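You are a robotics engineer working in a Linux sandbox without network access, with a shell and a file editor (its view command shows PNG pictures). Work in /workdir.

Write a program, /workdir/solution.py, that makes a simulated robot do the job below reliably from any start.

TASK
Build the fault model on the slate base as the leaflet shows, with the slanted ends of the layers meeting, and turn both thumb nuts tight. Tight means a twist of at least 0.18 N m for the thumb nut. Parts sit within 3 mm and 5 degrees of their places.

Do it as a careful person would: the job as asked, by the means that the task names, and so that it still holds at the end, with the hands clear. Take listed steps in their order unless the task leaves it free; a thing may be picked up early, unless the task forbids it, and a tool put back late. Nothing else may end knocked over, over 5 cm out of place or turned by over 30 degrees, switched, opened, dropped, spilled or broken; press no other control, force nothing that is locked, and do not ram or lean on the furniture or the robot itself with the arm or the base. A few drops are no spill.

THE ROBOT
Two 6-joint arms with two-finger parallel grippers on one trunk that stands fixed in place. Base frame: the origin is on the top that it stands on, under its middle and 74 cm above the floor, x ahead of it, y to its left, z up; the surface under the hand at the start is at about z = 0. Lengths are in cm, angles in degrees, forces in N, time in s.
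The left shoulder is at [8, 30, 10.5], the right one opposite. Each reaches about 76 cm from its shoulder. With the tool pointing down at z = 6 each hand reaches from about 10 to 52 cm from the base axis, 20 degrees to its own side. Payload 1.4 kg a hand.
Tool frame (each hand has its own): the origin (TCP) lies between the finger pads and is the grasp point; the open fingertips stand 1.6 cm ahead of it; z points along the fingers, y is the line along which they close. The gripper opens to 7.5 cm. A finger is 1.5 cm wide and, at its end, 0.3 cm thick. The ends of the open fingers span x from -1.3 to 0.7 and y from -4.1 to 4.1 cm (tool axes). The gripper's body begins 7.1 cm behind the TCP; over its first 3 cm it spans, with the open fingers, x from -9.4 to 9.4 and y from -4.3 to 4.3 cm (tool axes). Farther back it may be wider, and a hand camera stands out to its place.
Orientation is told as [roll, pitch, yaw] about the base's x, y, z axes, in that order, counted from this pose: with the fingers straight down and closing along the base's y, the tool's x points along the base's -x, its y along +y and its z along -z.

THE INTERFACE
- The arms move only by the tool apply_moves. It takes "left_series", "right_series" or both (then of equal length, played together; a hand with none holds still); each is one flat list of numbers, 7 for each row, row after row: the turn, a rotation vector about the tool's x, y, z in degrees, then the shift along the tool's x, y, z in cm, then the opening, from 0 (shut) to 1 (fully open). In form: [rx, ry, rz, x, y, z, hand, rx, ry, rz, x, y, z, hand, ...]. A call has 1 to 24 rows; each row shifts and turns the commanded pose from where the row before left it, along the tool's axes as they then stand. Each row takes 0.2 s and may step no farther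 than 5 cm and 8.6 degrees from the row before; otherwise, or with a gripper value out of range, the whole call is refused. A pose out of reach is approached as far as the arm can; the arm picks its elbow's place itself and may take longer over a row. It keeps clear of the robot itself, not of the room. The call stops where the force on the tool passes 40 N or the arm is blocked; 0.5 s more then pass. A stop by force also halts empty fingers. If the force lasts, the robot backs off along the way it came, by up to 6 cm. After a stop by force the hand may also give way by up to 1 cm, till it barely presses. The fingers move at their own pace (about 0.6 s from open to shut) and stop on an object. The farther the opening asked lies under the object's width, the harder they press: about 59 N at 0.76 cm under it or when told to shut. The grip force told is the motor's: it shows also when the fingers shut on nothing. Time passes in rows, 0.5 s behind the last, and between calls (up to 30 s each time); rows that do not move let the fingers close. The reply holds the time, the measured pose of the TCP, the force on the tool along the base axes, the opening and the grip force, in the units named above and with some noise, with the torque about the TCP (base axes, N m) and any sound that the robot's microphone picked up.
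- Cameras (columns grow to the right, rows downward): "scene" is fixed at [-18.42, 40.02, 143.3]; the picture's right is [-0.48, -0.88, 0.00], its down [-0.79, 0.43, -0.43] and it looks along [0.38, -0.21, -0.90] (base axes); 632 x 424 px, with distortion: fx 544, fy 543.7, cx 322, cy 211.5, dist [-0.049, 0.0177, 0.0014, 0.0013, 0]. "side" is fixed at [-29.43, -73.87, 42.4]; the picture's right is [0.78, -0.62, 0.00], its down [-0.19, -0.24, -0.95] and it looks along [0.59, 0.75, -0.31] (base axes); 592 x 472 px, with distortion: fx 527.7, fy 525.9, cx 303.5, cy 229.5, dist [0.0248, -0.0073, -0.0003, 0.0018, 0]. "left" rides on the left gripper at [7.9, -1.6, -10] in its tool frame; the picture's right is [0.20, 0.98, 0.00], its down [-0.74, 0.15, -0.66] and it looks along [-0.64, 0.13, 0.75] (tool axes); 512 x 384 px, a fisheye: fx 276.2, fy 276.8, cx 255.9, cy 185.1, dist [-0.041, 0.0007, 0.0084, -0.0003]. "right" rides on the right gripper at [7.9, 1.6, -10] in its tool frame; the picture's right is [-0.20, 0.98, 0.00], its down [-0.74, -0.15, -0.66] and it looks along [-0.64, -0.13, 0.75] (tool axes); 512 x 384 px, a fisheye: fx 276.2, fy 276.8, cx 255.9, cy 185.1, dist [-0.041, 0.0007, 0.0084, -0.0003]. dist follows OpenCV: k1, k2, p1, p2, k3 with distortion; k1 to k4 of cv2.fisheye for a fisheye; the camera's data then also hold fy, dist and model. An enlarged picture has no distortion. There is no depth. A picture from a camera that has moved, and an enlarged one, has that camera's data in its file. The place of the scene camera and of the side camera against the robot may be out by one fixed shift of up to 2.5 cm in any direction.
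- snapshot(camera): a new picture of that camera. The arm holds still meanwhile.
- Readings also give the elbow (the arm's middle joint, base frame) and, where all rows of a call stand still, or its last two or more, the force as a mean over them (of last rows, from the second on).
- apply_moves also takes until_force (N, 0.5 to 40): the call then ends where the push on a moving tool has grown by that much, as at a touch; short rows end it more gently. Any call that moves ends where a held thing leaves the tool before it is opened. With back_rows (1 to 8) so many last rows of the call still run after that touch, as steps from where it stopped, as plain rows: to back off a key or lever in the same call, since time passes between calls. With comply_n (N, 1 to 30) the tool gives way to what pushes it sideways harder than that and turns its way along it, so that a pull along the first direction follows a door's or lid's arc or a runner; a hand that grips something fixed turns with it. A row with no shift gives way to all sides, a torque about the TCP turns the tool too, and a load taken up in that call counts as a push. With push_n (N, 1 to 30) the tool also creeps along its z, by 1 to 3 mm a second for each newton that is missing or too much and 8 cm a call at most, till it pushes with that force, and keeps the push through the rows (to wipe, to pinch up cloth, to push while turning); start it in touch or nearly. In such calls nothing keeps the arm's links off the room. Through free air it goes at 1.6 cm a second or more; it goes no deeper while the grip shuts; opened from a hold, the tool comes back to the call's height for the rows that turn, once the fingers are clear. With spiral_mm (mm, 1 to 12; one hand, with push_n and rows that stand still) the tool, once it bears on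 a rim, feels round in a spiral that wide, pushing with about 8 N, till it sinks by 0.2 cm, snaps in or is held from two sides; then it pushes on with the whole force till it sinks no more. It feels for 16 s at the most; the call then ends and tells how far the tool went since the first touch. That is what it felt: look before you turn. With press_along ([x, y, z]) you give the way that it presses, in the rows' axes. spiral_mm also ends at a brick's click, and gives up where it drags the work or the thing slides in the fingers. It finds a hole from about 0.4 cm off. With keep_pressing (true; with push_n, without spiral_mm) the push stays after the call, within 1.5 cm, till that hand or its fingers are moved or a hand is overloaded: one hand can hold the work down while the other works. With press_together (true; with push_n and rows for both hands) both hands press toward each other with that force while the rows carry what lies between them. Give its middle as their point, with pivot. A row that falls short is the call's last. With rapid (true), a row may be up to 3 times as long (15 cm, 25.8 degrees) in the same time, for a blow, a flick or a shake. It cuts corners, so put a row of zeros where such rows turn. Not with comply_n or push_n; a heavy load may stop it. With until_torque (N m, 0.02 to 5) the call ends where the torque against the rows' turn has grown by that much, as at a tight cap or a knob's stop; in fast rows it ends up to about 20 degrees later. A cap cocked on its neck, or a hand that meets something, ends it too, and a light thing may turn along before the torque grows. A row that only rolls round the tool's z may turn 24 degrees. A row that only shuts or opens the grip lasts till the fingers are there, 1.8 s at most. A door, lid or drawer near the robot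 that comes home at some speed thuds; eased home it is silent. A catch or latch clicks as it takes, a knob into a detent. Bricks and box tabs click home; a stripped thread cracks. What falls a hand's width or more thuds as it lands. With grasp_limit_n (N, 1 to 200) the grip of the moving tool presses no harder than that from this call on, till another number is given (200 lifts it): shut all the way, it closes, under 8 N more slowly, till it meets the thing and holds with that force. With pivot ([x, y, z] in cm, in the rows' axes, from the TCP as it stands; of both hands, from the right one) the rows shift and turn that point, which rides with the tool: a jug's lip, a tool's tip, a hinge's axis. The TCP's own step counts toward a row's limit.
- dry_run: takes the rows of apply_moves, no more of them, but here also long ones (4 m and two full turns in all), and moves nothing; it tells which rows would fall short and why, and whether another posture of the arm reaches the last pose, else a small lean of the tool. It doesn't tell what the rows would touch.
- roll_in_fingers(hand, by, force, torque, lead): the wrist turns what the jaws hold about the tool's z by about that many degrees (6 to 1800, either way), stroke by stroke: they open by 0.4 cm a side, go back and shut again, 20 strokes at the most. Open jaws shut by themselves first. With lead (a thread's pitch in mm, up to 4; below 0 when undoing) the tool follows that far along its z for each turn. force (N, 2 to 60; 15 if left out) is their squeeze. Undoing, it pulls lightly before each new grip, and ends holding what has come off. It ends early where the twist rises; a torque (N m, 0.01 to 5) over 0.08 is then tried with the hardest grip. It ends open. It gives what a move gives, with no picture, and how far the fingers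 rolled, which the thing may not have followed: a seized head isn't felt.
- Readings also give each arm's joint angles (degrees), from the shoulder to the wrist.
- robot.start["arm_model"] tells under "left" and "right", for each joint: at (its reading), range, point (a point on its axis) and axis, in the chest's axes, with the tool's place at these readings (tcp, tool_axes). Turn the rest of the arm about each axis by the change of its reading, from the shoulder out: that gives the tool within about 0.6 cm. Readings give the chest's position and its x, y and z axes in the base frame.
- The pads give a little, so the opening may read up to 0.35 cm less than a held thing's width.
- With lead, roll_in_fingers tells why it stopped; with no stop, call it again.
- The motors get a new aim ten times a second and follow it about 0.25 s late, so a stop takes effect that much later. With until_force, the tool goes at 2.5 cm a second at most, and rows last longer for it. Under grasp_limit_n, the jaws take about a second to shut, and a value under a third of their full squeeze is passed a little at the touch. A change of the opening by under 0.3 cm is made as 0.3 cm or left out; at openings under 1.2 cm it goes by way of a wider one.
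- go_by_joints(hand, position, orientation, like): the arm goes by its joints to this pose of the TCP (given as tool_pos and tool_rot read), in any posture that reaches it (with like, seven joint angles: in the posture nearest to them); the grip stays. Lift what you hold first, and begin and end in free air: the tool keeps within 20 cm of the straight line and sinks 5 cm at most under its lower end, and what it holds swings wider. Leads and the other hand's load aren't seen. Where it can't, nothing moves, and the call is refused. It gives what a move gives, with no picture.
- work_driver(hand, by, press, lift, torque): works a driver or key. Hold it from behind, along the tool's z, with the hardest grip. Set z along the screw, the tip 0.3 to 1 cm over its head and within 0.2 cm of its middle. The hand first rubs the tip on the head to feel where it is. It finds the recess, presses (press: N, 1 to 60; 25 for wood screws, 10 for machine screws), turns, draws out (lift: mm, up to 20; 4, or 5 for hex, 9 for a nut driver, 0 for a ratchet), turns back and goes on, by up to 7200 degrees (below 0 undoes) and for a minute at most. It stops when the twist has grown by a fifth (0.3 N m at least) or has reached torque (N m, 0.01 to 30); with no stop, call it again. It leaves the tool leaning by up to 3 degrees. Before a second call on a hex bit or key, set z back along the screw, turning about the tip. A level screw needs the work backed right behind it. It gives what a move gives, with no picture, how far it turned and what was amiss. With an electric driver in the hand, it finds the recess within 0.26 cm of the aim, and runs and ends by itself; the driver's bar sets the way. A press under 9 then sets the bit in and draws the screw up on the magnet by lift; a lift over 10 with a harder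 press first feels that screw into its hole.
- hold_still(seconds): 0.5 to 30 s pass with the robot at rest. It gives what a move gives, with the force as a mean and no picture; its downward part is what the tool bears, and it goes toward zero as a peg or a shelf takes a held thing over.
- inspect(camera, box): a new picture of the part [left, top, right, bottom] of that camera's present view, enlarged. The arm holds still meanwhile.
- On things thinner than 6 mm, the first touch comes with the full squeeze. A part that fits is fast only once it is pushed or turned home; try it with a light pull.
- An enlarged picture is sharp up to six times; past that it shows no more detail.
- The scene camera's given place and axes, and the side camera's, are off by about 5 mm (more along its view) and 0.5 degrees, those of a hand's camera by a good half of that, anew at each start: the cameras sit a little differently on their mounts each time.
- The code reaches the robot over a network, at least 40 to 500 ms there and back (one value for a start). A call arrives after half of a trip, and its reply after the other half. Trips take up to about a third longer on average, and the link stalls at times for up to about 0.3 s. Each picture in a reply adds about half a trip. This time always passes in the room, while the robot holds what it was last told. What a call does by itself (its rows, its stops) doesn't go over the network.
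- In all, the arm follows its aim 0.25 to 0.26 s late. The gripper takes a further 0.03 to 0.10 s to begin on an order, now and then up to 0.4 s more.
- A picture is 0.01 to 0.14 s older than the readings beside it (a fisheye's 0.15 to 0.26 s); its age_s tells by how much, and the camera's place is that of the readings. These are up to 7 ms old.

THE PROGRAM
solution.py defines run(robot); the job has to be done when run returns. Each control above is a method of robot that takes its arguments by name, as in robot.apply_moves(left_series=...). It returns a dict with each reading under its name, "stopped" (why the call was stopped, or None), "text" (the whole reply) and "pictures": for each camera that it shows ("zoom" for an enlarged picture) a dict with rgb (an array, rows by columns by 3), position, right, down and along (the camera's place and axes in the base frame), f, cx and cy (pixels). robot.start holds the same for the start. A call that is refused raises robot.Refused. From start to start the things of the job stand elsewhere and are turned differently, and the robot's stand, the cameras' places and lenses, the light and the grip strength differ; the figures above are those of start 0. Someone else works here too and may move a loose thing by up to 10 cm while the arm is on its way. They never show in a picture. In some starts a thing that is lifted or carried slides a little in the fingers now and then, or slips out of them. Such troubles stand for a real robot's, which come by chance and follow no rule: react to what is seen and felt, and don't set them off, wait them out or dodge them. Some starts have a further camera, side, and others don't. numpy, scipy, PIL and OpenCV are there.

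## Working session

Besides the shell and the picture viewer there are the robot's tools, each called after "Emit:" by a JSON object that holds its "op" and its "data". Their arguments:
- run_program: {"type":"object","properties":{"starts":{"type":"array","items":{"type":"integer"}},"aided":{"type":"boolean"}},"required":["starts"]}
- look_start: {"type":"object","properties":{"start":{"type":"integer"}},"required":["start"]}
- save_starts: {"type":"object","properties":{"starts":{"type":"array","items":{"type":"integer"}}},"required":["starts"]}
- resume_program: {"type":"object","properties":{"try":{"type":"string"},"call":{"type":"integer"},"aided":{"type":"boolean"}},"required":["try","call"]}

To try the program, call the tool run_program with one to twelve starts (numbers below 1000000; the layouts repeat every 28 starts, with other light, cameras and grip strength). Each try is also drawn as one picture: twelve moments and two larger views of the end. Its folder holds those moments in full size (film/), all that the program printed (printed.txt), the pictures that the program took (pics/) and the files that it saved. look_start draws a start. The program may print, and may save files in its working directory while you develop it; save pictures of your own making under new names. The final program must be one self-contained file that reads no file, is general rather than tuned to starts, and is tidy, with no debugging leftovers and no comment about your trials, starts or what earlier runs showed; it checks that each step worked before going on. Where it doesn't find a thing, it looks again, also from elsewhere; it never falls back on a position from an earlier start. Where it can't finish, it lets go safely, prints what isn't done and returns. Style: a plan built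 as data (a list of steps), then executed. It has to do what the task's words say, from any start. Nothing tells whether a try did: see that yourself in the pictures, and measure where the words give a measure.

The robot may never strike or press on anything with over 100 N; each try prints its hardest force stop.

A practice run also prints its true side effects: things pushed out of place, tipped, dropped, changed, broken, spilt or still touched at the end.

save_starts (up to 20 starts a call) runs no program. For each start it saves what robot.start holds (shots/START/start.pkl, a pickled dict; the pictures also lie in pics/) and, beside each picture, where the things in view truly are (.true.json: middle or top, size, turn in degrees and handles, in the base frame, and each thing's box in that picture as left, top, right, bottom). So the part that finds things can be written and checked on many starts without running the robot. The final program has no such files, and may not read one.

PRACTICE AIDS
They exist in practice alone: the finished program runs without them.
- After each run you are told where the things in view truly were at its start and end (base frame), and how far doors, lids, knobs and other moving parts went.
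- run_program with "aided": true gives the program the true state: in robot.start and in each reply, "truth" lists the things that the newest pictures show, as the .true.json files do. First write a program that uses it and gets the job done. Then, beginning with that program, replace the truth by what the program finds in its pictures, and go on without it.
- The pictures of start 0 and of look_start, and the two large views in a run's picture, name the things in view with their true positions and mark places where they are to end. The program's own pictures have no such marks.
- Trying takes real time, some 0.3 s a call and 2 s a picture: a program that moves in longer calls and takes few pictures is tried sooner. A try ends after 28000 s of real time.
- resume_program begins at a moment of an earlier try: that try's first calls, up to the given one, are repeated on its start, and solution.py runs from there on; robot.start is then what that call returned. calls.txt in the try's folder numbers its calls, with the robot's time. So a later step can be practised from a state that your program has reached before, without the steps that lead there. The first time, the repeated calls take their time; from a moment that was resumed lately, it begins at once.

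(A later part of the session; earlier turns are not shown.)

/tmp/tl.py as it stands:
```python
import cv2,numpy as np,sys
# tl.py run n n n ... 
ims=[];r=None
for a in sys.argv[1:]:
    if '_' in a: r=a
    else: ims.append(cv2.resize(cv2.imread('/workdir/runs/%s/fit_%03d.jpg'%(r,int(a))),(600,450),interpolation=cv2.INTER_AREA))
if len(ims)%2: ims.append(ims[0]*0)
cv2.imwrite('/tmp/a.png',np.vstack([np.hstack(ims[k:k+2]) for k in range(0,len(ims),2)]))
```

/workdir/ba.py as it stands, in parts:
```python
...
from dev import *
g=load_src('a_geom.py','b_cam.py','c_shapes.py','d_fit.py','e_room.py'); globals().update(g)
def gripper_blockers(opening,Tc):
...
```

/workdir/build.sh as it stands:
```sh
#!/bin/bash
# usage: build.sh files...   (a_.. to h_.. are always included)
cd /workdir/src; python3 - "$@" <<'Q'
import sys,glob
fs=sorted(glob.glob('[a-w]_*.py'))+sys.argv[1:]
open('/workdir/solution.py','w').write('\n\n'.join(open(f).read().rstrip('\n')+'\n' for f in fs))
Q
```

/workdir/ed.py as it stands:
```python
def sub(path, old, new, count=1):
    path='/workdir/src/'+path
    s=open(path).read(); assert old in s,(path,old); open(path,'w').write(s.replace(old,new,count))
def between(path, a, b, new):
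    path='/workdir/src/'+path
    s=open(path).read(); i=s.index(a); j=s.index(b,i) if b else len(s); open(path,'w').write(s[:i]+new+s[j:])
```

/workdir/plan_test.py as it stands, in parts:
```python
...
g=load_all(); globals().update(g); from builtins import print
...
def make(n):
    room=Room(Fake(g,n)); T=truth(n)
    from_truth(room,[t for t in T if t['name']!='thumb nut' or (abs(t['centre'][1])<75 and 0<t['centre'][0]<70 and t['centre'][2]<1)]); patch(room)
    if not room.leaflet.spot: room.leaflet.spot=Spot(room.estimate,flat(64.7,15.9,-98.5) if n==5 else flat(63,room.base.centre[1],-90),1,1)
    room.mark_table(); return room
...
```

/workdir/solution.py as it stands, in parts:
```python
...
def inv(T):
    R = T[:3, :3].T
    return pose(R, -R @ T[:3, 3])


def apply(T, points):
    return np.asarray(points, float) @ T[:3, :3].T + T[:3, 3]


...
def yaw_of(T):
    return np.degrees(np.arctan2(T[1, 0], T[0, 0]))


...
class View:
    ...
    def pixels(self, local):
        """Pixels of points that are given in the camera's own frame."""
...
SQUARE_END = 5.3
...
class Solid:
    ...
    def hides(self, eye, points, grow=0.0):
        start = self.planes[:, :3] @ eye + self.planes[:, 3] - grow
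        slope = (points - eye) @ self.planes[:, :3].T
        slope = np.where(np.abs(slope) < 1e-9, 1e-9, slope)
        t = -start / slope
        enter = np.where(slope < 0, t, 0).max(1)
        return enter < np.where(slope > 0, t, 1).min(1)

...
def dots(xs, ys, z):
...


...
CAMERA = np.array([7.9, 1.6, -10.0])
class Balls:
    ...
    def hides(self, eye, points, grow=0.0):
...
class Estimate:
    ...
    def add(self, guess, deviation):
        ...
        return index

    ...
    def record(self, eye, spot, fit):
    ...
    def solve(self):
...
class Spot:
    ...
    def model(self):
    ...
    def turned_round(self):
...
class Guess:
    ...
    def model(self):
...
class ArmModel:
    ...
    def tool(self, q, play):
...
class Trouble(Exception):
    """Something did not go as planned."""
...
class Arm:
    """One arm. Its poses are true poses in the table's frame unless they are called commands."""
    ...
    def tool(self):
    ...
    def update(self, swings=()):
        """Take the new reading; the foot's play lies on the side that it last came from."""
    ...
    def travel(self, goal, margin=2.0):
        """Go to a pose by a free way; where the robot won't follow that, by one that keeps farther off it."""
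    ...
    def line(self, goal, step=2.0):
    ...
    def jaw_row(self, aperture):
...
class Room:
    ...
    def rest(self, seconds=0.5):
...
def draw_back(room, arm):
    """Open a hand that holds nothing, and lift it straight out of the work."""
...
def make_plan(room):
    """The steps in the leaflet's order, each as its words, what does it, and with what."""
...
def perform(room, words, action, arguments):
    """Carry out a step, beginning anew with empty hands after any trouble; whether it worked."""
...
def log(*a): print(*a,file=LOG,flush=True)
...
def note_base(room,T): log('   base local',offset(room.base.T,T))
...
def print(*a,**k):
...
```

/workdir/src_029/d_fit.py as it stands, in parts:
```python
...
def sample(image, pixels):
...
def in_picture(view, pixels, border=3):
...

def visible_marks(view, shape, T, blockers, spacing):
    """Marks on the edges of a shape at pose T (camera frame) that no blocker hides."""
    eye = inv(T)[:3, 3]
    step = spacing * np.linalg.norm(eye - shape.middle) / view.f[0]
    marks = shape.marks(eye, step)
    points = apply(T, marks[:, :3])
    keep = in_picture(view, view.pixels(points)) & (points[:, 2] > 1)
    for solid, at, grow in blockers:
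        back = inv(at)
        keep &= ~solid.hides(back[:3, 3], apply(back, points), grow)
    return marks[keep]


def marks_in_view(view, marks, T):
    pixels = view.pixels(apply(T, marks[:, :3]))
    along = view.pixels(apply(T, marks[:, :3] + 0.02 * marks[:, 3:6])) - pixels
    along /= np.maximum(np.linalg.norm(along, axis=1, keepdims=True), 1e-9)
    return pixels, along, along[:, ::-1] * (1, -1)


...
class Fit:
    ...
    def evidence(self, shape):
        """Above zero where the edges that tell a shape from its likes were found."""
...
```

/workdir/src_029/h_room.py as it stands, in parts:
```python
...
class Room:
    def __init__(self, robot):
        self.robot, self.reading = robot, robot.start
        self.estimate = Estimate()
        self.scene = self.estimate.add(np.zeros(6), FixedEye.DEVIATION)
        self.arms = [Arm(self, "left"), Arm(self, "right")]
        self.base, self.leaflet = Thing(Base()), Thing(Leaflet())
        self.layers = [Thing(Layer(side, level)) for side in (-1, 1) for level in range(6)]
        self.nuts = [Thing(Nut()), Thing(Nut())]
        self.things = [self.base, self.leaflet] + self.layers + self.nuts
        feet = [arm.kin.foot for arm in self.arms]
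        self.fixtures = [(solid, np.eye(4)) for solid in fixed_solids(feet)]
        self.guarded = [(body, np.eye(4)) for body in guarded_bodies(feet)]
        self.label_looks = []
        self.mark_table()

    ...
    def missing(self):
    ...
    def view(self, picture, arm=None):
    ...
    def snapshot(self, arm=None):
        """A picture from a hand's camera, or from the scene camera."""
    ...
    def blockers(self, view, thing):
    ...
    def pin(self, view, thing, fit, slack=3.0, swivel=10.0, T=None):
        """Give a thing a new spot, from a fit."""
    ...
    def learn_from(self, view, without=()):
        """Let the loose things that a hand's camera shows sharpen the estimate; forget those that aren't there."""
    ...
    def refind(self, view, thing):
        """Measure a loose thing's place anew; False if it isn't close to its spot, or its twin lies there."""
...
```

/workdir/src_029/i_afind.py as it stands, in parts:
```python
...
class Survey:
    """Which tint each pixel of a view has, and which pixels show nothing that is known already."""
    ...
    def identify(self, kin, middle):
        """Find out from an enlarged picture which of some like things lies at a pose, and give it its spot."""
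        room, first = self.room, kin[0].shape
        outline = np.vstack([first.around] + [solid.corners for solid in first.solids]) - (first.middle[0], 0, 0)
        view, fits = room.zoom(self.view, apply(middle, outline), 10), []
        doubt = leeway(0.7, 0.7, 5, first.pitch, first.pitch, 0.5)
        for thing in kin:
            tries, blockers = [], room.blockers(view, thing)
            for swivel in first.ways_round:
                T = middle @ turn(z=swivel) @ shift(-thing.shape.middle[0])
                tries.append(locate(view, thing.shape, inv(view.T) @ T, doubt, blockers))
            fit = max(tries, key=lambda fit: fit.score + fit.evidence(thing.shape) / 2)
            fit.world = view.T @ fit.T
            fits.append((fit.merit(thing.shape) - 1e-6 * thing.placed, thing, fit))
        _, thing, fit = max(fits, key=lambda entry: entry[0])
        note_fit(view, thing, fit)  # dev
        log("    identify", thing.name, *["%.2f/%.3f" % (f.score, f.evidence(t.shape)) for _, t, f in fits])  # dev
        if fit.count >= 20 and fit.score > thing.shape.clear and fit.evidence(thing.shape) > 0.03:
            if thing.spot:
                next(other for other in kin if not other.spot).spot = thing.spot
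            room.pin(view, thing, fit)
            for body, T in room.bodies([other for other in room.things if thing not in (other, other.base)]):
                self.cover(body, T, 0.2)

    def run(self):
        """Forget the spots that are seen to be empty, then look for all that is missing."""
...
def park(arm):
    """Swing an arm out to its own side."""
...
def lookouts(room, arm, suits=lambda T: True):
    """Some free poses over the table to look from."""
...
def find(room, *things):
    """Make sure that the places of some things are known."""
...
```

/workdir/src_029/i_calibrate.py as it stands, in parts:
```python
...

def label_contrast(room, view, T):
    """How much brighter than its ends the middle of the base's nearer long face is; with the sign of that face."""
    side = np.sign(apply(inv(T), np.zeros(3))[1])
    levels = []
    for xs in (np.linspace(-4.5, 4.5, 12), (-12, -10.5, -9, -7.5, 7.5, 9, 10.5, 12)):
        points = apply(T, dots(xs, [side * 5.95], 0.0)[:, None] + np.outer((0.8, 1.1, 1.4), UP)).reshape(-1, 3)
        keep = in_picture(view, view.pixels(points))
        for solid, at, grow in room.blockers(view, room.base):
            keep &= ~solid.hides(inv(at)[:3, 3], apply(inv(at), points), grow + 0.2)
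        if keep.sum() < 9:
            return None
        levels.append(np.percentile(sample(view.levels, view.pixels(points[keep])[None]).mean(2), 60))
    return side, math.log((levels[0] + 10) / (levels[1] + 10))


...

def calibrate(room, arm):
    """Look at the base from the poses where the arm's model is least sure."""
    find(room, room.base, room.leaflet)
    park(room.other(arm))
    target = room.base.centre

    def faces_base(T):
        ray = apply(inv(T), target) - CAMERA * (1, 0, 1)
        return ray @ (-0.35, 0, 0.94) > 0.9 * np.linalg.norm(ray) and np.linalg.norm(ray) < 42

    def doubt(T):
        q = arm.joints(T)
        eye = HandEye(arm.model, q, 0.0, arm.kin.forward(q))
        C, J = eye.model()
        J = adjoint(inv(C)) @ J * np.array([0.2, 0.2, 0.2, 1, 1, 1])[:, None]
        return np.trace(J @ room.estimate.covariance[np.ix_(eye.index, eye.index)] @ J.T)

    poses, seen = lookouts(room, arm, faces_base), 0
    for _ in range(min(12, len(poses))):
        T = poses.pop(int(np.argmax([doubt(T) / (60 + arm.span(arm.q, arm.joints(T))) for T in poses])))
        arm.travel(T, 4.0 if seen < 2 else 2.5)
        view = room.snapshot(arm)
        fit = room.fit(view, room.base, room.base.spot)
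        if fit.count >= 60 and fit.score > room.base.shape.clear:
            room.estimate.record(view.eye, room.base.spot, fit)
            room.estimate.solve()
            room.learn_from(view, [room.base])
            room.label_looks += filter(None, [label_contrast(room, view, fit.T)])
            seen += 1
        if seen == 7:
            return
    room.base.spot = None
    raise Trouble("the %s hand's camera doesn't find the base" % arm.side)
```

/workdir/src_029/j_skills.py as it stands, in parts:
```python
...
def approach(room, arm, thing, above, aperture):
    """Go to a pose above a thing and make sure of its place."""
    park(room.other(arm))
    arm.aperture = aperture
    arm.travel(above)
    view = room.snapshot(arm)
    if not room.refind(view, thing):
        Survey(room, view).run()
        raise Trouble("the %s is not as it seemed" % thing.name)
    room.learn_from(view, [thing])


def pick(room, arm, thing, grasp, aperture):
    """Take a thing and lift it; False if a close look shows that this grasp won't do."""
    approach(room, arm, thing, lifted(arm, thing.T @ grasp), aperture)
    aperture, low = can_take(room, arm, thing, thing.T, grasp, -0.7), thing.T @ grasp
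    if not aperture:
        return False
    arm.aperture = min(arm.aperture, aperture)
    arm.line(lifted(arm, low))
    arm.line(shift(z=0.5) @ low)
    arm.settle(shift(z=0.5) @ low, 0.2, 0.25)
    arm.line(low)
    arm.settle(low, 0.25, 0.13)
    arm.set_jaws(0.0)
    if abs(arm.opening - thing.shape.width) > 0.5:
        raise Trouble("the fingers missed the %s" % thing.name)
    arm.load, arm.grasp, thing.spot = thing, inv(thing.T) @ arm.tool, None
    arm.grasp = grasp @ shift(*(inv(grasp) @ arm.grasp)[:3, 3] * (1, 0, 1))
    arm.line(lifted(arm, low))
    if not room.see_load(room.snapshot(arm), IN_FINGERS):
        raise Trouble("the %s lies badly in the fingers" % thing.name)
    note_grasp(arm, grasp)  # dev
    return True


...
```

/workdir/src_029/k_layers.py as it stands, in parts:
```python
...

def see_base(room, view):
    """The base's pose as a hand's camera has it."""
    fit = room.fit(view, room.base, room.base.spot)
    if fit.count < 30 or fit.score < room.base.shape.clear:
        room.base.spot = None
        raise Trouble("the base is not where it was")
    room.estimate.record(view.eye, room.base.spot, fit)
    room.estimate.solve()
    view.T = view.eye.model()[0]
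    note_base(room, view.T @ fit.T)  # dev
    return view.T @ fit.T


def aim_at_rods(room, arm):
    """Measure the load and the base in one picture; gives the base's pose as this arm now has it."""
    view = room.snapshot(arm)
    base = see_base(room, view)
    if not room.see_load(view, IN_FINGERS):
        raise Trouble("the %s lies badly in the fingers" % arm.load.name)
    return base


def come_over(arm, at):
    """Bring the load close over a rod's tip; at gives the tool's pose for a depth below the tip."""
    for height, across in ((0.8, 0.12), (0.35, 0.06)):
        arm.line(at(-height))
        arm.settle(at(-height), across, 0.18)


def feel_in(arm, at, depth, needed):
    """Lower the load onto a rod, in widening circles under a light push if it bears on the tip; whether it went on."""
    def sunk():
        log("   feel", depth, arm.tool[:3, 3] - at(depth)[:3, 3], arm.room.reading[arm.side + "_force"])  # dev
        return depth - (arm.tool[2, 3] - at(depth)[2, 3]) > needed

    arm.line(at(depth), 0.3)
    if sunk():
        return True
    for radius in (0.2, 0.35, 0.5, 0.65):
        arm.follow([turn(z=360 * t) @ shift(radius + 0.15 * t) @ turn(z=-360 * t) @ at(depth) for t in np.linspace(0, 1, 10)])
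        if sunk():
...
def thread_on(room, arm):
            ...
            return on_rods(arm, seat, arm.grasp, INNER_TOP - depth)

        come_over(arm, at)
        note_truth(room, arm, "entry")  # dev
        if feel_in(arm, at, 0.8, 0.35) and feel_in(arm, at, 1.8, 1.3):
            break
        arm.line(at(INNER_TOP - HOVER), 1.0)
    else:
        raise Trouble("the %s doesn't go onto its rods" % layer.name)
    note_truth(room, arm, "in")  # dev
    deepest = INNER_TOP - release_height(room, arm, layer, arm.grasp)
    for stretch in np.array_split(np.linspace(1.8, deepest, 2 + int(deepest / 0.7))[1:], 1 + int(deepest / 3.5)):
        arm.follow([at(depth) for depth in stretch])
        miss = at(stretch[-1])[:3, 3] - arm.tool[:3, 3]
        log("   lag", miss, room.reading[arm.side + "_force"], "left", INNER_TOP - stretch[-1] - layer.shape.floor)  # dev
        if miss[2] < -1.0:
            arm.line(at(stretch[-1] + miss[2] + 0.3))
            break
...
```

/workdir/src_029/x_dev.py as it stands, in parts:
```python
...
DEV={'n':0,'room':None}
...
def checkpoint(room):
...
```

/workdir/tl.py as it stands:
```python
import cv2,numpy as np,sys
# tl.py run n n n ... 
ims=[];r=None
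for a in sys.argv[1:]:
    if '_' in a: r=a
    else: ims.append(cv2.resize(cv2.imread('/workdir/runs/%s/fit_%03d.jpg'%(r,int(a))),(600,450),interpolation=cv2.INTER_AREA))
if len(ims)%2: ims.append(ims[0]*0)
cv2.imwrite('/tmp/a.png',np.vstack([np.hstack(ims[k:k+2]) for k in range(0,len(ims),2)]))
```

View /tmp/a.png

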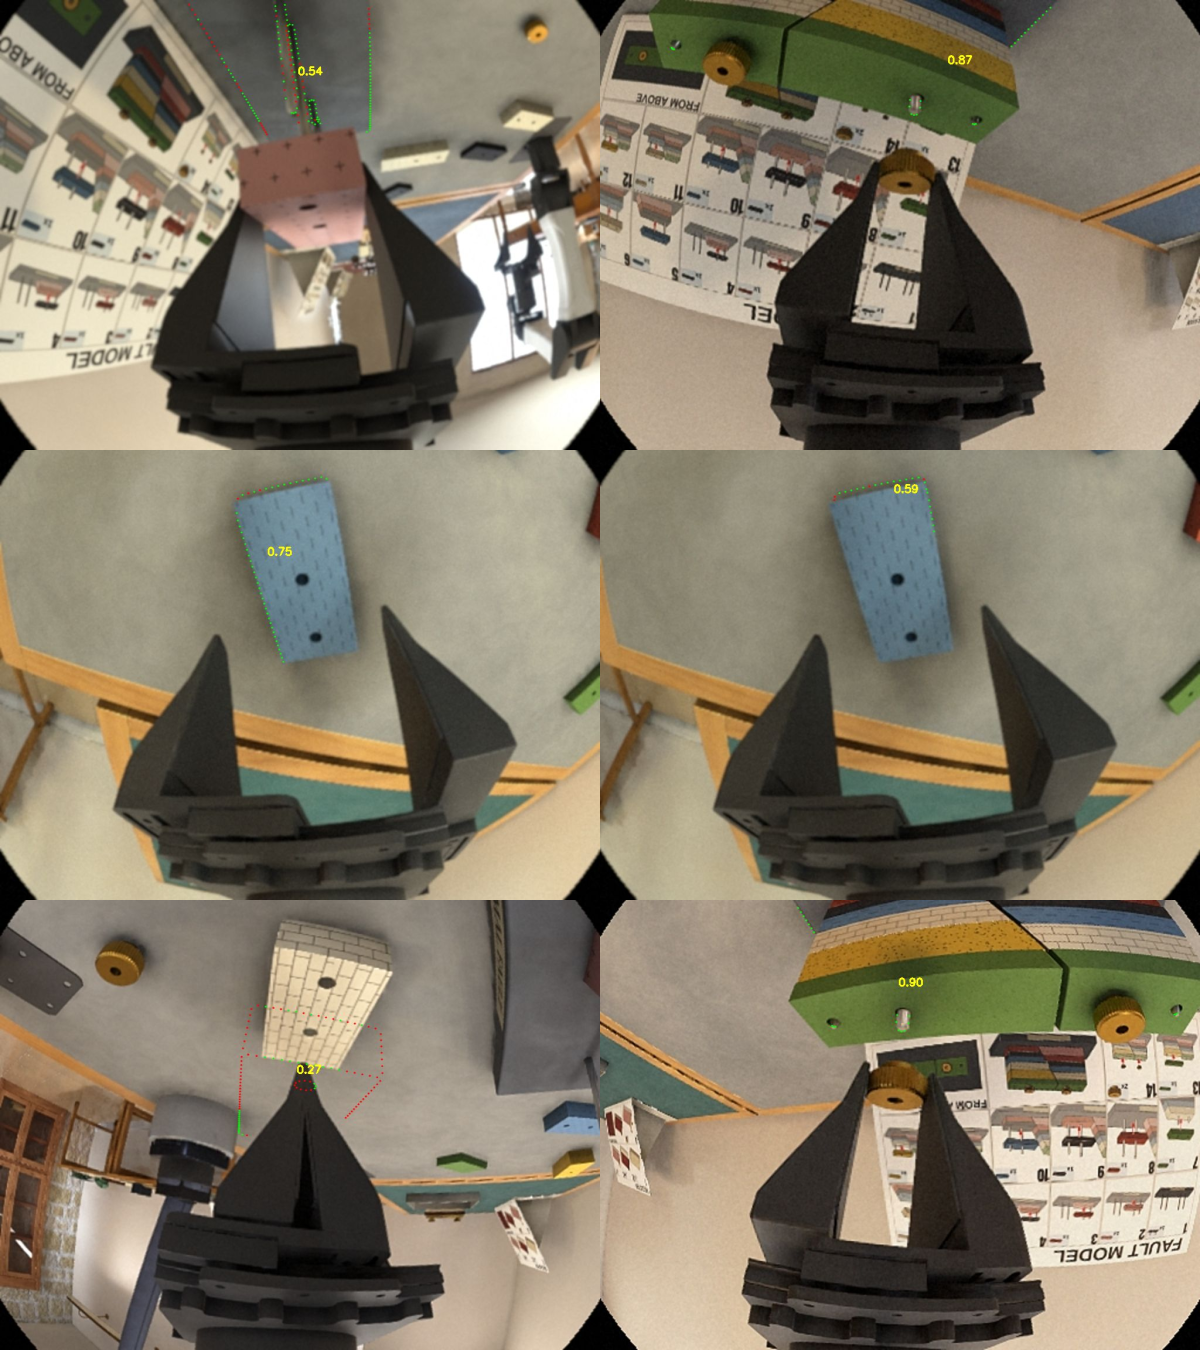

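```bash
cd /workdir && grep -n "blue" runs/029_start110/log.txt | head -30 | cut -c1-130; grep -n "fit 5[3-9]\|fit 6[0-9]" runs/029_start106/log.txt | grep -v "layer"; echo; grep -h -A1 "in hand" runs/029_*/log.txt runs/024_*/log.txt | grep slate | awk '{print $(NF-1)}' | sort -n | head -20 | tr '\n' ' '
```

```text
26:    candidate blue layer 1.0 [ 24.  -25.6] 80
27:      fit 9 scene left blue layer 0.91 274
28:    identify left blue layer 0.91/0.099 0.83/0.019
53:   missing ['left red layer', 'right blue layer']
57:      fit 18 left left blue layer 0.88 105
63:      fit 21 left left blue layer 0.88 85
70:      fit 23 left left blue layer 0.87 107
76:      fit 24 left left blue layer 0.86 105
83:      fit 25 right left blue layer 0.86 97
96:      fit 30 right left blue layer 0.85 91
113:    candidate blue layer 0.41 [36.8 83.2] 80
114:      fit 34 scene right blue layer 0.29 171
115:    identify right blue layer 0.27/-0.054 0.29/0.007
116:   missing ['left red layer', 'right blue layer']
117:   missing ['left red layer', 'right blue layer']
118:    candidate blue layer 0.45 [36.8 83.2] 80
119:      fit 35 scene right blue layer 0.29 171
120:    identify right blue layer 0.28/-0.053 0.29/0.007
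121:   missing ['left red layer', 'right blue layer']
122:   missing ['left red layer', 'right blue layer']
129:    candidate blue layer 0.49 [ 8.8 64.8] -10
130:      fit 38 scene right blue layer 0.33 170
131:    identify right blue layer 0.31/-0.070 0.33/-0.057
132:    candidate blue layer 0.45 [36.8 83.2] 80
133:      fit 39 scene right blue layer 0.29 173
134:    identify right blue layer 0.29/0.000 0.29/0.010
135:   missing ['left red layer', 'right blue layer']
139:   missing ['right blue layer']
140:    candidate blue layer 0.42 [36.8 83.2] 80
141:      fit 41 scene right blue layer 0.29 171
197:      fit 54 right slate base 0.54 165
203:      fit 55 scene slate base 0.86 437
207:      fit 57 right slate base 0.9 100
212:      fit 58 right slate base 0.86 201
217:      fit 60 right slate base 0.55 171
223:      fit 61 scene slate base 0.86 436
227:      fit 63 right slate base 0.88 95
232:      fit 64 right slate base 0.88 195
237:      fit 66 right slate base 0.55 176
248:      fit 67 right slate base 0.6 308

0.54 0.55 0.55 0.58 0.62 0.62 0.64 0.64 0.65 0.65 0.66 0.67 0.67 0.67 0.69 0.69 0.7 0.7 0.71 0.71 
```

```bash
cd /workdir && grep -n "blue\|^==" runs/029_start110/log.txt | sed -n '34,75p' | cut -c1-130
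```

```text
140:    candidate blue layer 0.42 [36.8 83.2] 80
141:      fit 41 scene right blue layer 0.29 171
142:    identify right blue layer 0.27/-0.053 0.29/0.007
143:   missing ['right blue layer']
144:   missing ['right blue layer']
145:    candidate blue layer 0.43 [ 8.8 64.8] -10
146:      fit 42 scene right blue layer 0.32 170
147:    identify right blue layer 0.32/-0.070 0.32/-0.057
148:   missing ['right blue layer']
149:   missing ['right blue layer']
150:    candidate blue layer 0.51 [36.8 83.2] 80
151:      fit 43 scene right blue layer 0.29 207
152:    identify right blue layer 0.28/-0.053 0.29/-0.042
153:    candidate blue layer 0.48 [ 8.8 64.8] -10
154:      fit 44 scene right blue layer 0.33 170
155:    identify right blue layer 0.32/-0.070 0.33/-0.057
156:    candidate blue layer 0.4 [ 4.  65.6] -10
157:      fit 45 scene right blue layer 0.21 151
158:    identify right blue layer 0.21/-0.006 0.21/0.020
159:   missing ['right blue layer']
160:   missing ['right blue layer']
161:    candidate blue layer 0.47 [ 8.8 64.8] -10
162:      fit 46 scene right blue layer 0.33 170
163:    identify right blue layer 0.32/-0.071 0.33/-0.058
164:    candidate blue layer 0.44 [36.8 83.2] 80
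165:      fit 47 scene right blue layer 0.28 207
166:    identify right blue layer 0.28/-0.054 0.28/-0.044
167:   missing ['right blue layer']
168:    candidate blue layer 0.86 [ 13.6 -48. ] -60
169:      fit 48 right right blue layer 0.91 152
170:    identify right blue layer 0.76/-0.038 0.91/0.086
173:== put the left pink layer on its rods 0 244.4 real 296
206:== put the left red layer on its rods 0 360.4 real 477
209:      fit 56 left left blue layer 0.87 176
211:      fit 56 left right blue layer 0.76 97
215:      fit 57 left left blue layer 0.15 180
216:    moved left blue layer
218:      fit 57 left right blue layer 0.72 95
223:    candidate blue layer 0.98 [ 20.8 -32. ] 80
224:      fit 60 scene left blue layer 0.89 196
225:    identify left blue layer 0.89/0.028 0.87/-0.009
226:    candidate blue layer 0.58 [ 21.6 -28. ] -90
```

```bash
cd /workdir && sed -n '206,300p' runs/029_start110/log.txt | grep -v "feel\|lag\|base local" | cut -c1-120; python3 tl.py 029_start110 56 57 60 61
```

```text
== put the left red layer on its rods 0 360.4 real 477
      fit 56 left left red layer 0.92 131
      twin 1.01 0.78
      fit 56 left left blue layer 0.87 176
      fit 56 left right red layer 0.93 112
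      fit 56 left right blue layer 0.76 97
  bring left red layer left final 2.0 8.0 [ 15.15 -31.37   0.8 ] 80 -> [12.31 -8.56] 55
      fit 57 left left red layer 0.91 128
      twin 0.97 0.81
      fit 57 left left blue layer 0.15 180
    moved left blue layer
      fit 57 left right red layer 0.8 112
      fit 57 left right blue layer 0.72 95
      fit 58 left left red layer 0.84 106
   in hand [ 1.66 -0.69 -0.33  0.58  0.04 -1.29] opening 4.47
      fit 59 left right red layer 0.72 65
      fit 59 left right yellow layer 0.94 18
    candidate blue layer 0.98 [ 20.8 -32. ] 80
      fit 60 scene left blue layer 0.89 196
    identify left blue layer 0.89/0.028 0.87/-0.009
    candidate blue layer 0.58 [ 21.6 -28. ] -90
      fit 61 scene right blue layer 0.52 239
    identify right blue layer 0.48/-0.098 0.52/-0.074
    candidate blue layer 0.5 [36.8 83.2] 80
      fit 62 scene left blue layer 0.28 171
    identify left blue layer 0.28/-0.005 0.30/-0.045
    candidate blue layer 0.48 [ 8.8 64.8] -10
      fit 63 scene right blue layer 0.33 174
    identify right blue layer 0.32/-0.069 0.33/-0.056
    candidate blue layer 0.78 [ 21.6 -28.8] -90
      fit 64 left right blue layer 0.55 278
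    identify right blue layer 0.56/0.000 0.55/0.015
    candidate blue layer 0.66 [ 14.4 -44.8] -70
      fit 65 left right blue layer 0.91 245
    identify right blue layer 0.80/-0.004 0.91/0.113
      fit 66 left left red layer 0.92 135
      twin 1.01 0.78
      fit 66 left right red layer 0.64 80
      fit 67 left left red layer 0.9 127
   in hand [-0.28 -0.5   0.12 -0.05 -0.02  0.12] opening 4.51
      fit 68 left slate base 0.83 137
      fit 68 left left red layer 0.85 128
      fit 69 left slate base 0.79 285
      fit 69 left left red layer 0.91 100
   seat [-0.16  0.13  0.28 -0.03 -0.04 -0.04] 0.91 100
saved room07.pkl t 476.3
== put the left black layer on its rods 0 476.3 real 641
      fit 70 left left black layer 0.92 145
      twin 1.02 0.82
      fit 70 left right black layer 0.9 56
      fit 71 left left black layer 0.91 143
   in hand [-0.25  0.04  0.32 -0.01 -0.05 -0.03] opening 4.53
      fit 72 left slate base 0.87 100
      fit 72 left left black layer 0.9 140
      fit 73 left slate base 0.77 251
      fit 73 left left black layer 0.91 87
   seat [ 0.1   0.08 -0.12 -0.1  -0.05 -0.06] 0.91 87
saved room08.pkl t 539.6
== put the left blue layer on its rods 0 539.6 real 739
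  bring left blue layer right final 4.0 8.0 [ 14.02 -47.97   0.8 ] -64 -> [ 21.01 -27.14] 96
      fit 74 right left blue layer 0.75 46
      twin 0.79 0.88
PRINT Trouble with the step to put the left blue layer on its rods: the left blue layer is not as it seemed
TROUBLE 554.3 the left blue layer is not as it seemed
saved room09.pkl t 556.6
== put the left blue layer on its rods 1 556.6 real 758
   missing []
  bring left blue layer right final 4.0 8.0 [ 14.21 -47.89   0.8 ] -64 -> [ 21.01 -27.14] 96
      fit 75 right left blue layer 0.59 26
PRINT Trouble with the step to put the left blue layer on its rods: the left blue layer is not as it seemed
TROUBLE 565.8 the left blue layer is not as it seemed
saved room10.pkl t 568.0
== put the left blue layer on its rods 2 568.0 real 771
    candidate blue layer 0.98 [ 20.8 -32. ] 80
      fit 76 scene left blue layer 0.88 196
    identify left blue layer 0.88/0.028 0.86/-0.009
    candidate blue layer 0.57 [ 21.6 -28. ] -90
      fit 77 scene right blue layer 0.51 239
    identify right blue layer 0.47/-0.098 0.51/-0.074
```

View /tmp/a.png

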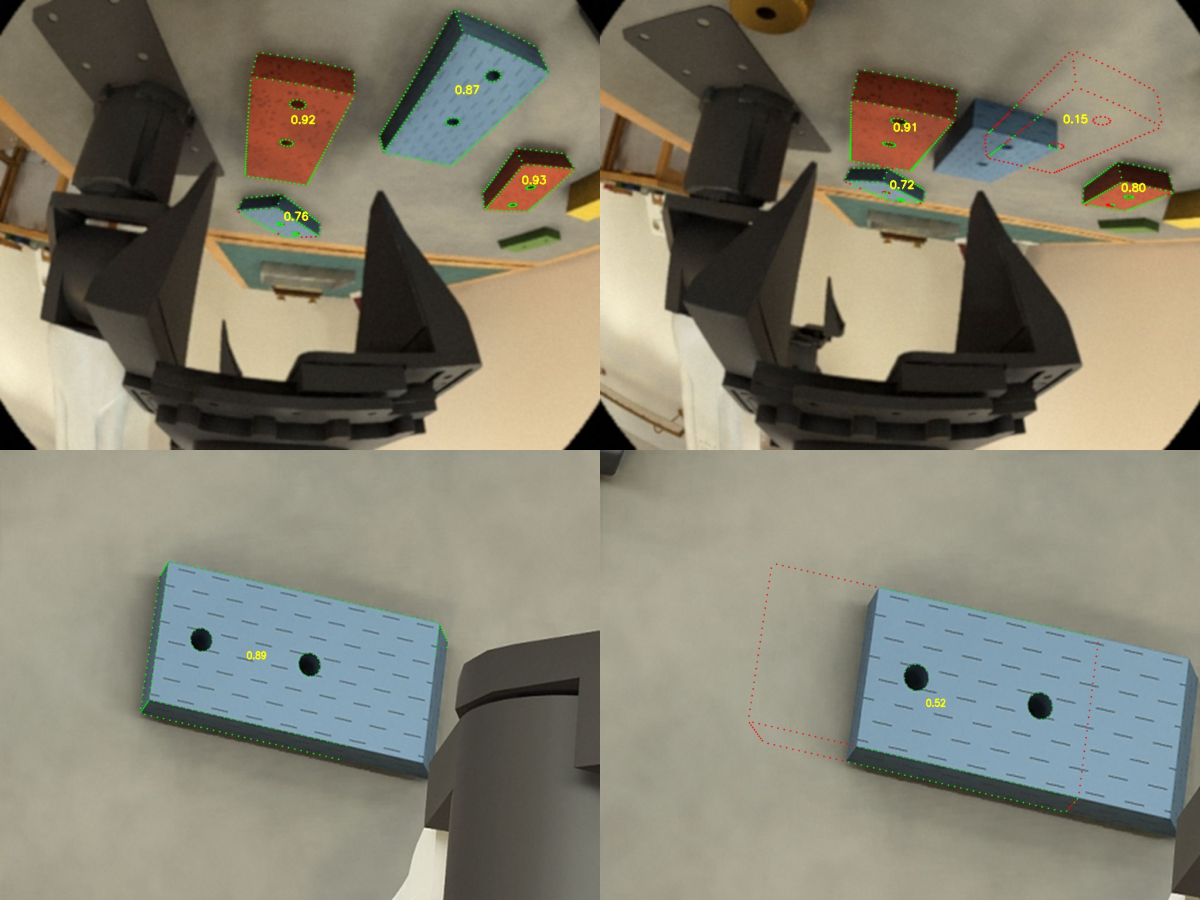

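```bash
cd /workdir && python3 - <<'Q'
from ed import *
between('i_calibrate.py','def label_contrast','def calibrate','''def in_full_view(T, point):
    """Whether the camera of a hand at pose T has a point close by and ahead of the fingers."""
    ray = apply(inv(T), point) - CAMERA * (1, 0, 1)
    return 0.9 * np.linalg.norm(ray) < ray @ (-0.35, 0, 0.94) < 40


''')
between('i_calibrate.py','    target = room.base.centre','    def doubt','\n')
sub('i_calibrate.py','    poses, seen = lookouts(room, arm, faces_base), 0','    poses, seen = lookouts(room, arm, functools.partial(in_full_view, point=room.base.centre)), 0')
sub('i_calibrate.py','            room.label_looks += filter(None, [label_contrast(room, view, fit.T)])\n','')
sub('h_room.py','        self.label_looks = []\n','')
s=open('src/k_layers.py').read(); i=s.index('def see_base'); j=s.index('def aim_at_rods'); open('src/k_layers.py','w').write(s[:i]+s[j:])
open('src/i_calibrate.py','a').write('''

def see_base(room, view):
    """The base's pose as a hand's camera has it."""
    fit = room.fit(view, room.base, room.base.spot)
    if fit.count < 30:
        return room.base.T
    if fit.score < 0.42:
        room.base.spot = None
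        raise Trouble("the base is not where it was")
    room.estimate.record(view.eye, room.base.spot, fit)
    room.estimate.solve()
    view.T = view.eye.model()[0]
    note_base(room, view.T @ fit.T)  # dev
    return view.T @ fit.T


def label_vote(room, view):
    """Above zero if the label seems to be at the base's -y: it is brighter than the slate beside it."""
    T = see_base(room, view)
    T = inv(view.T) @ T
    side, levels = np.sign(inv(T)[1, 3]), []
    for xs in (np.linspace(-4.5, 4.5, 12), (-12, -10.5, -9, -7.5, 7.5, 9, 10.5, 12)):
        points = apply(T, np.vstack([dots(xs, [side * 5.95], z) for z in (0.8, 1.1, 1.4)]))
        points = points[unhidden(view, points, room.blockers(view, room.base))]
        if len(points) < 9:
            return 0.0
        levels.append(np.percentile(sample(view.levels, view.pixels(points)[None]).mean(2), 60))
    log("   label", side, math.log((levels[0] + 10) / (levels[1] + 10)))  # dev
    return -side * np.clip(math.log((levels[0] + 10) / (levels[1] + 10)) / 0.28 - 1, -1, 1)


def read_label(room):
    """Look at a long face of the base, and turn the base's frame so that the label is at -y."""
    find(room, room.base)
    base, votes = room.base.T, 0.0

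    def faces_side(T):
        eye = apply(inv(base) @ T, CAMERA * (1, 0, 1))
        face = np.array([0, math.copysign(6, eye[1]), 1])
        return abs(eye[1]) - 6 > 0.45 * np.linalg.norm(eye - face) and in_full_view(T, apply(base, face))

    for arm in reversed(room.arms):
        for T in lookouts(room, arm, faces_side)[:4]:
            park(room.other(arm))
            arm.travel(T)
            votes += label_vote(room, room.snapshot(arm))
            if abs(votes) > 1.5:
                room.base.spot = room.base.spot if votes > 0 else room.base.spot.turned_round()
                room.base.shape.headings = yaw_of(room.base.T) + np.arange(-80, 81, 10)
                return
    raise Trouble("the base's label can't be made out")
''')
between('d_fit.py','def visible_marks','def marks_in_view','''def unhidden(view, points, blockers):
    """Which points (camera frame) a view shows."""
    keep = in_picture(view, view.pixels(points)) & (points[:, 2] > 1)
    for solid, at, grow in blockers:
        back = inv(at)
        keep &= ~solid.hides(back[:3, 3], apply(back, points), grow)
    return keep


def visible_marks(view, shape, T, blockers, spacing):
    """Marks on the edges of a shape at pose T (camera frame) that no blocker hides."""
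    eye = inv(T)[:3, 3]
    marks = shape.marks(eye, spacing * np.linalg.norm(eye - shape.middle) / view.f[0])
    return marks[unhidden(view, apply(T, marks[:, :3]), blockers)]


''')
sub('i_afind.py','''        if fit.count >= 20 and fit.score > thing.shape.clear and fit.evidence(thing.shape) > 0.03:
            if thing.spot:
                next(other for other in kin if not other.spot).spot = thing.spot
            room.pin(view, thing, fit)
''','''        if fit.count >= 20 and fit.score > (thing.shape.clear if fit.evidence(thing.shape) > 0.03 else 0.85):
            if thing.spot:
                next(other for other in kin if not other.spot).spot = thing.spot
            room.pin(view, thing, fit)
            for other in kin:
                if other.spot and 0 < np.linalg.norm(other.centre - thing.centre) < 2.2:
                    other.spot = None
''')
sub('j_skills.py','''    if not room.refind(view, thing):
        Survey(room, view).run()
        raise Trouble("the %s is not as it seemed" % thing.name)
    room.learn_from(view, [thing])
''','''    found = room.refind(view, thing)
    room.learn_from(view, [thing])
    if room.missing():
        Survey(room, view).run()
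    if not found:
        raise Trouble("the %s is not as it seemed" % thing.name)
''')
sub('j_skills.py','''    arm.line(low)
''','''    arm.line(low)
    if arm.tool[2, 3] > low[2, 3] + 0.6:
        raise Trouble("something is in the way beside the %s" % thing.name)
''')
sub('k_layers.py','''    else:
        raise Trouble("the %s doesn't go onto''','''    else:
        room.base.spot = None
        raise Trouble("the %s doesn't go onto''')
Q
cat > final.py <<'Q'
"""Build the final solution.py: no dev lines."""
import glob,re,ast,builtins
parts=[''.join(l for l in open(f) if not l.rstrip().endswith('# dev')).rstrip('\n')+'\n' for f in sorted(glob.glob('/workdir/src/[a-w]_*.py'))]
s='\n\n'.join(parts); tree=ast.parse(s)
known=set(dir(builtins))
for n in ast.walk(tree):
    if isinstance(n,(ast.FunctionDef,ast.ClassDef)): known.add(n.name)
    elif isinstance(n,ast.Name) and not isinstance(n.ctx,ast.Load): known.add(n.id)
    elif isinstance(n,ast.arg): known.add(n.arg)
    elif isinstance(n,ast.alias): known.add(n.asname or n.name)
    elif isinstance(n,ast.ExceptHandler): known.add(n.name)
used={n.id for n in ast.walk(tree) if isinstance(n,ast.Name) and isinstance(n.ctx,ast.Load)}
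attrs={n.attr for n in ast.walk(tree) if isinstance(n,ast.Attribute) and isinstance(n.ctx,ast.Load)}
sets={n.attr for n in ast.walk(tree) if isinstance(n,ast.Attribute) and not isinstance(n.ctx,ast.Load)}
print('undefined',used-known,'\nunused',(known-set(dir(builtins))-used-attrs)|(sets-attrs),'\nlong',[k+1 for k,l in enumerate(s.split('\n')) if len(l)>120], len(s.split('\n')))
import sys
open(sys.argv[1] if len(sys.argv)>1 else '/workdir/solution.py','w').write(s)
Q
python3 final.py /tmp/f.py
cat > /tmp/t.py <<'Q'
import sys; sys.path.insert(0,'/workdir')
from plan_test import *
o=g['lookouts']
def lk(*a):
    t=time.time(); r=o(*a); print(a[1].side,len(r),round(time.time()-t,1),end='; '); return r
g['lookouts']=lk; g['label_vote']=lambda *a:0.2
for n in (0,5,16,17,18,22,26):
    room=make(n); [draw_back(room,a) for a in room.arms]; read_label(room); print(n)
Q
python3 /tmp/t.py
```

```text
undefined set() 
unused {'_', 'level'} 
long [311, 438, 444, 649, 931, 1122, 1186, 1322, 1347, 1400, 1432, 1448, 1937, 2035] 2241
right 80 0.4; left 80 0.4; 0
right 80 0.8; left 80 0.6; 5
right 80 0.9; left 80 0.6; 16
right 56 1.4; left 80 0.9; 17
right 80 0.9; left 80 1.3; 18
right 80 0.4; left 80 0.3; 22
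right 80 0.7; left 80 0.6; 26
```

```bash
cd /workdir && for f in runs/02[349]_*/log.txt; do grep -B3 "TROUBLE.*\(left the tool\|badly\)" $f | grep -v "PRINT\|!!\|^--" | cut -c1-90 | paste - - | sed "s|^|$(dirname $f | cut -c6-) |; s/the right arm was stopped: //; s/the left arm was stopped: //; s/  */ /g"; done; head -5 runs/029_start104/calls.txt
```

```text
024_start87 == screw the right thumb nut tight 1 1062.7 real 1750	TROUBLE 1070.4 stopped in row 21 (left hand): the held thing lef
024_start90 feel 0.8 [ 0.04 -0.03 0.03] [1.3, -0.6, -0.5]	TROUBLE 142.2 stopped in row 5 (left hand): the held thing left 
024_start93 in hand [-0.02 4.89 0.15 0.02 -0.01 -0.17] opening 4.51	TROUBLE 582.7 stopped in row 8 (right hand): the held thing lef
024_start93 in hand [ 0.19 -0.42 0.11 0.01 -0.03 0.04] opening 4.54	TROUBLE 1010.3 stopped in row 6 (right hand): the held thing le
029_start100 fit 67 left right blue layer 0.87 62	 fit 68 left left cream layer 0.27 109
029_start100 TROUBLE 528.3 the left cream layer lies badly in the fingers	
029_start104 fit 38 right right yellow layer 0.96 50	TROUBLE 257.1 stopped in row 4 (right hand): the held thing lef
029_start104 in hand [ 0.03 -0.3 0.09 0.22 -0.05 0.04] opening 4.52	TROUBLE 943.5 stopped in row 6 (right hand): the held thing lef
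029_start106 in hand [ 0.33 0.28 0.39 0.03 0.02 -0.04] opening 4.51	TROUBLE 794.0 stopped in row 10 (right hand): the held thing le
1 1.7 s apply_moves
2 3.4 s apply_moves
3 9.3 s apply_moves
4 10.4 s apply_moves
5 15.4 s apply_moves
```

```bash
cd /workdir && cat > src/x_drop.py <<'Q'
DEV.update(rng=None,dropped=set(),hazard=1/55)
_send=Arm.send
def true_of(room,thing,near):
    ts=[t for t in room.robot.snapshot(camera='scene')['truth'] if t['name']==thing.kind]
    if thing in room.layers: ts=[t for t in ts if abs(max(t['size'])-(SQUARE_END-min(thing.shape.ends)))<0.12] or ts
    return [(t['centre'],t['yaw'],t.get('tilt')) for t in ts]
def send(self,rows,**options):
    if DEV['rng'] is None: DEV['rng']=np.random.default_rng(int(abs(sum(self.room.robot.start['left_tool_pos'])*1000)))
    thing=self.load
    if thing and self.aperture==0 and thing not in DEV['dropped'] and len(rows)>1:
        k=DEV['rng'].geometric(DEV['hazard']*(1 if len(rows)>3 else 0.3))
        if k<=len(rows):
            DEV['dropped'].add(thing)
            rows=rows[:k-1]+[(r[0][:6]+[(thing.shape.width+0.7)/7.5],*r[1:]) for r in rows[k-1:k+1]]
            _send(self,rows); self.room.rest(1.0); _send(self,self.jaw_row(0.0))
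            log('DROP',thing.name,self.tool[:3,3],'rel',apply(inv(self.room.base.T),self.tool[:3,3])); DEV['last']=thing
            return 'the held thing left the tool'
    return _send(self,rows,**options)
Arm.send=send
_recover=recover
def recover(room):
    try: _recover(room)
    finally:
        thing=DEV.pop('last',None)
        if thing and 'truth' in room.robot.start: log('LANDED',thing.name,true_of(room,thing,None),'found',thing.placed)
ATTEMPTS=3
def run(robot):
    room=Room(robot)
    for step in make_plan(room):
        if not perform(room,*step):
            log('SKIPPED',step[0]); perform(room,'let go',recover,())
            DEV['skips']=DEV.get('skips',0)+1
            if DEV['skips']>3: return
        checkpoint(room)
Q
./build.sh x_dev.py x_drop.py && python3 -m py_compile solution.py && timeout 300 python3 plan_test.py 12 && python3 t_find.py 33 && cat shots/26/pics/000_scene.true.json | head -c 700
```

```text
12 20 34.4 1987 []
33 t 10.2 zooms 16 [] [] median 1.2 []
{"time_s": 0.0, "things": [{"name": "slate base", "centre": [34.1, -6.2, 6.7], "size": [27.0, 12.0, 13.4], "yaw": -96.0, "tilt": 0, "foot_top_z": [0.0, 13.4], "box": [269, 118, 369, 184]}, {"name": "pink layer", "centre": [46.2, -3.9, 1.2], "size": [12.8, 4.6, 2.4], "yaw": 70.0, "tilt": 0, "foot_top_z": [0.0, 2.4], "box": [299, 94, 343, 129]}, {"name": "red layer", "centre": [15.2, -31.3, 0.8], "size": [11.7, 4.6, 1.6], "yaw": -100.0, "tilt": 0, "foot_top_z": [0.0, 1.6], "box": [370, 217, 411, 247]}, {"name": "black layer", "centre": [31.6, 43.1, 0.7], "size": [10.9, 4.6, 1.3], "yaw": 45.0, "tilt": 0, "foot_top_z": [0.0, 1.3], "box": [153, 108, 174, 143]}, {"name": "blue layer", "centre": [2
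```

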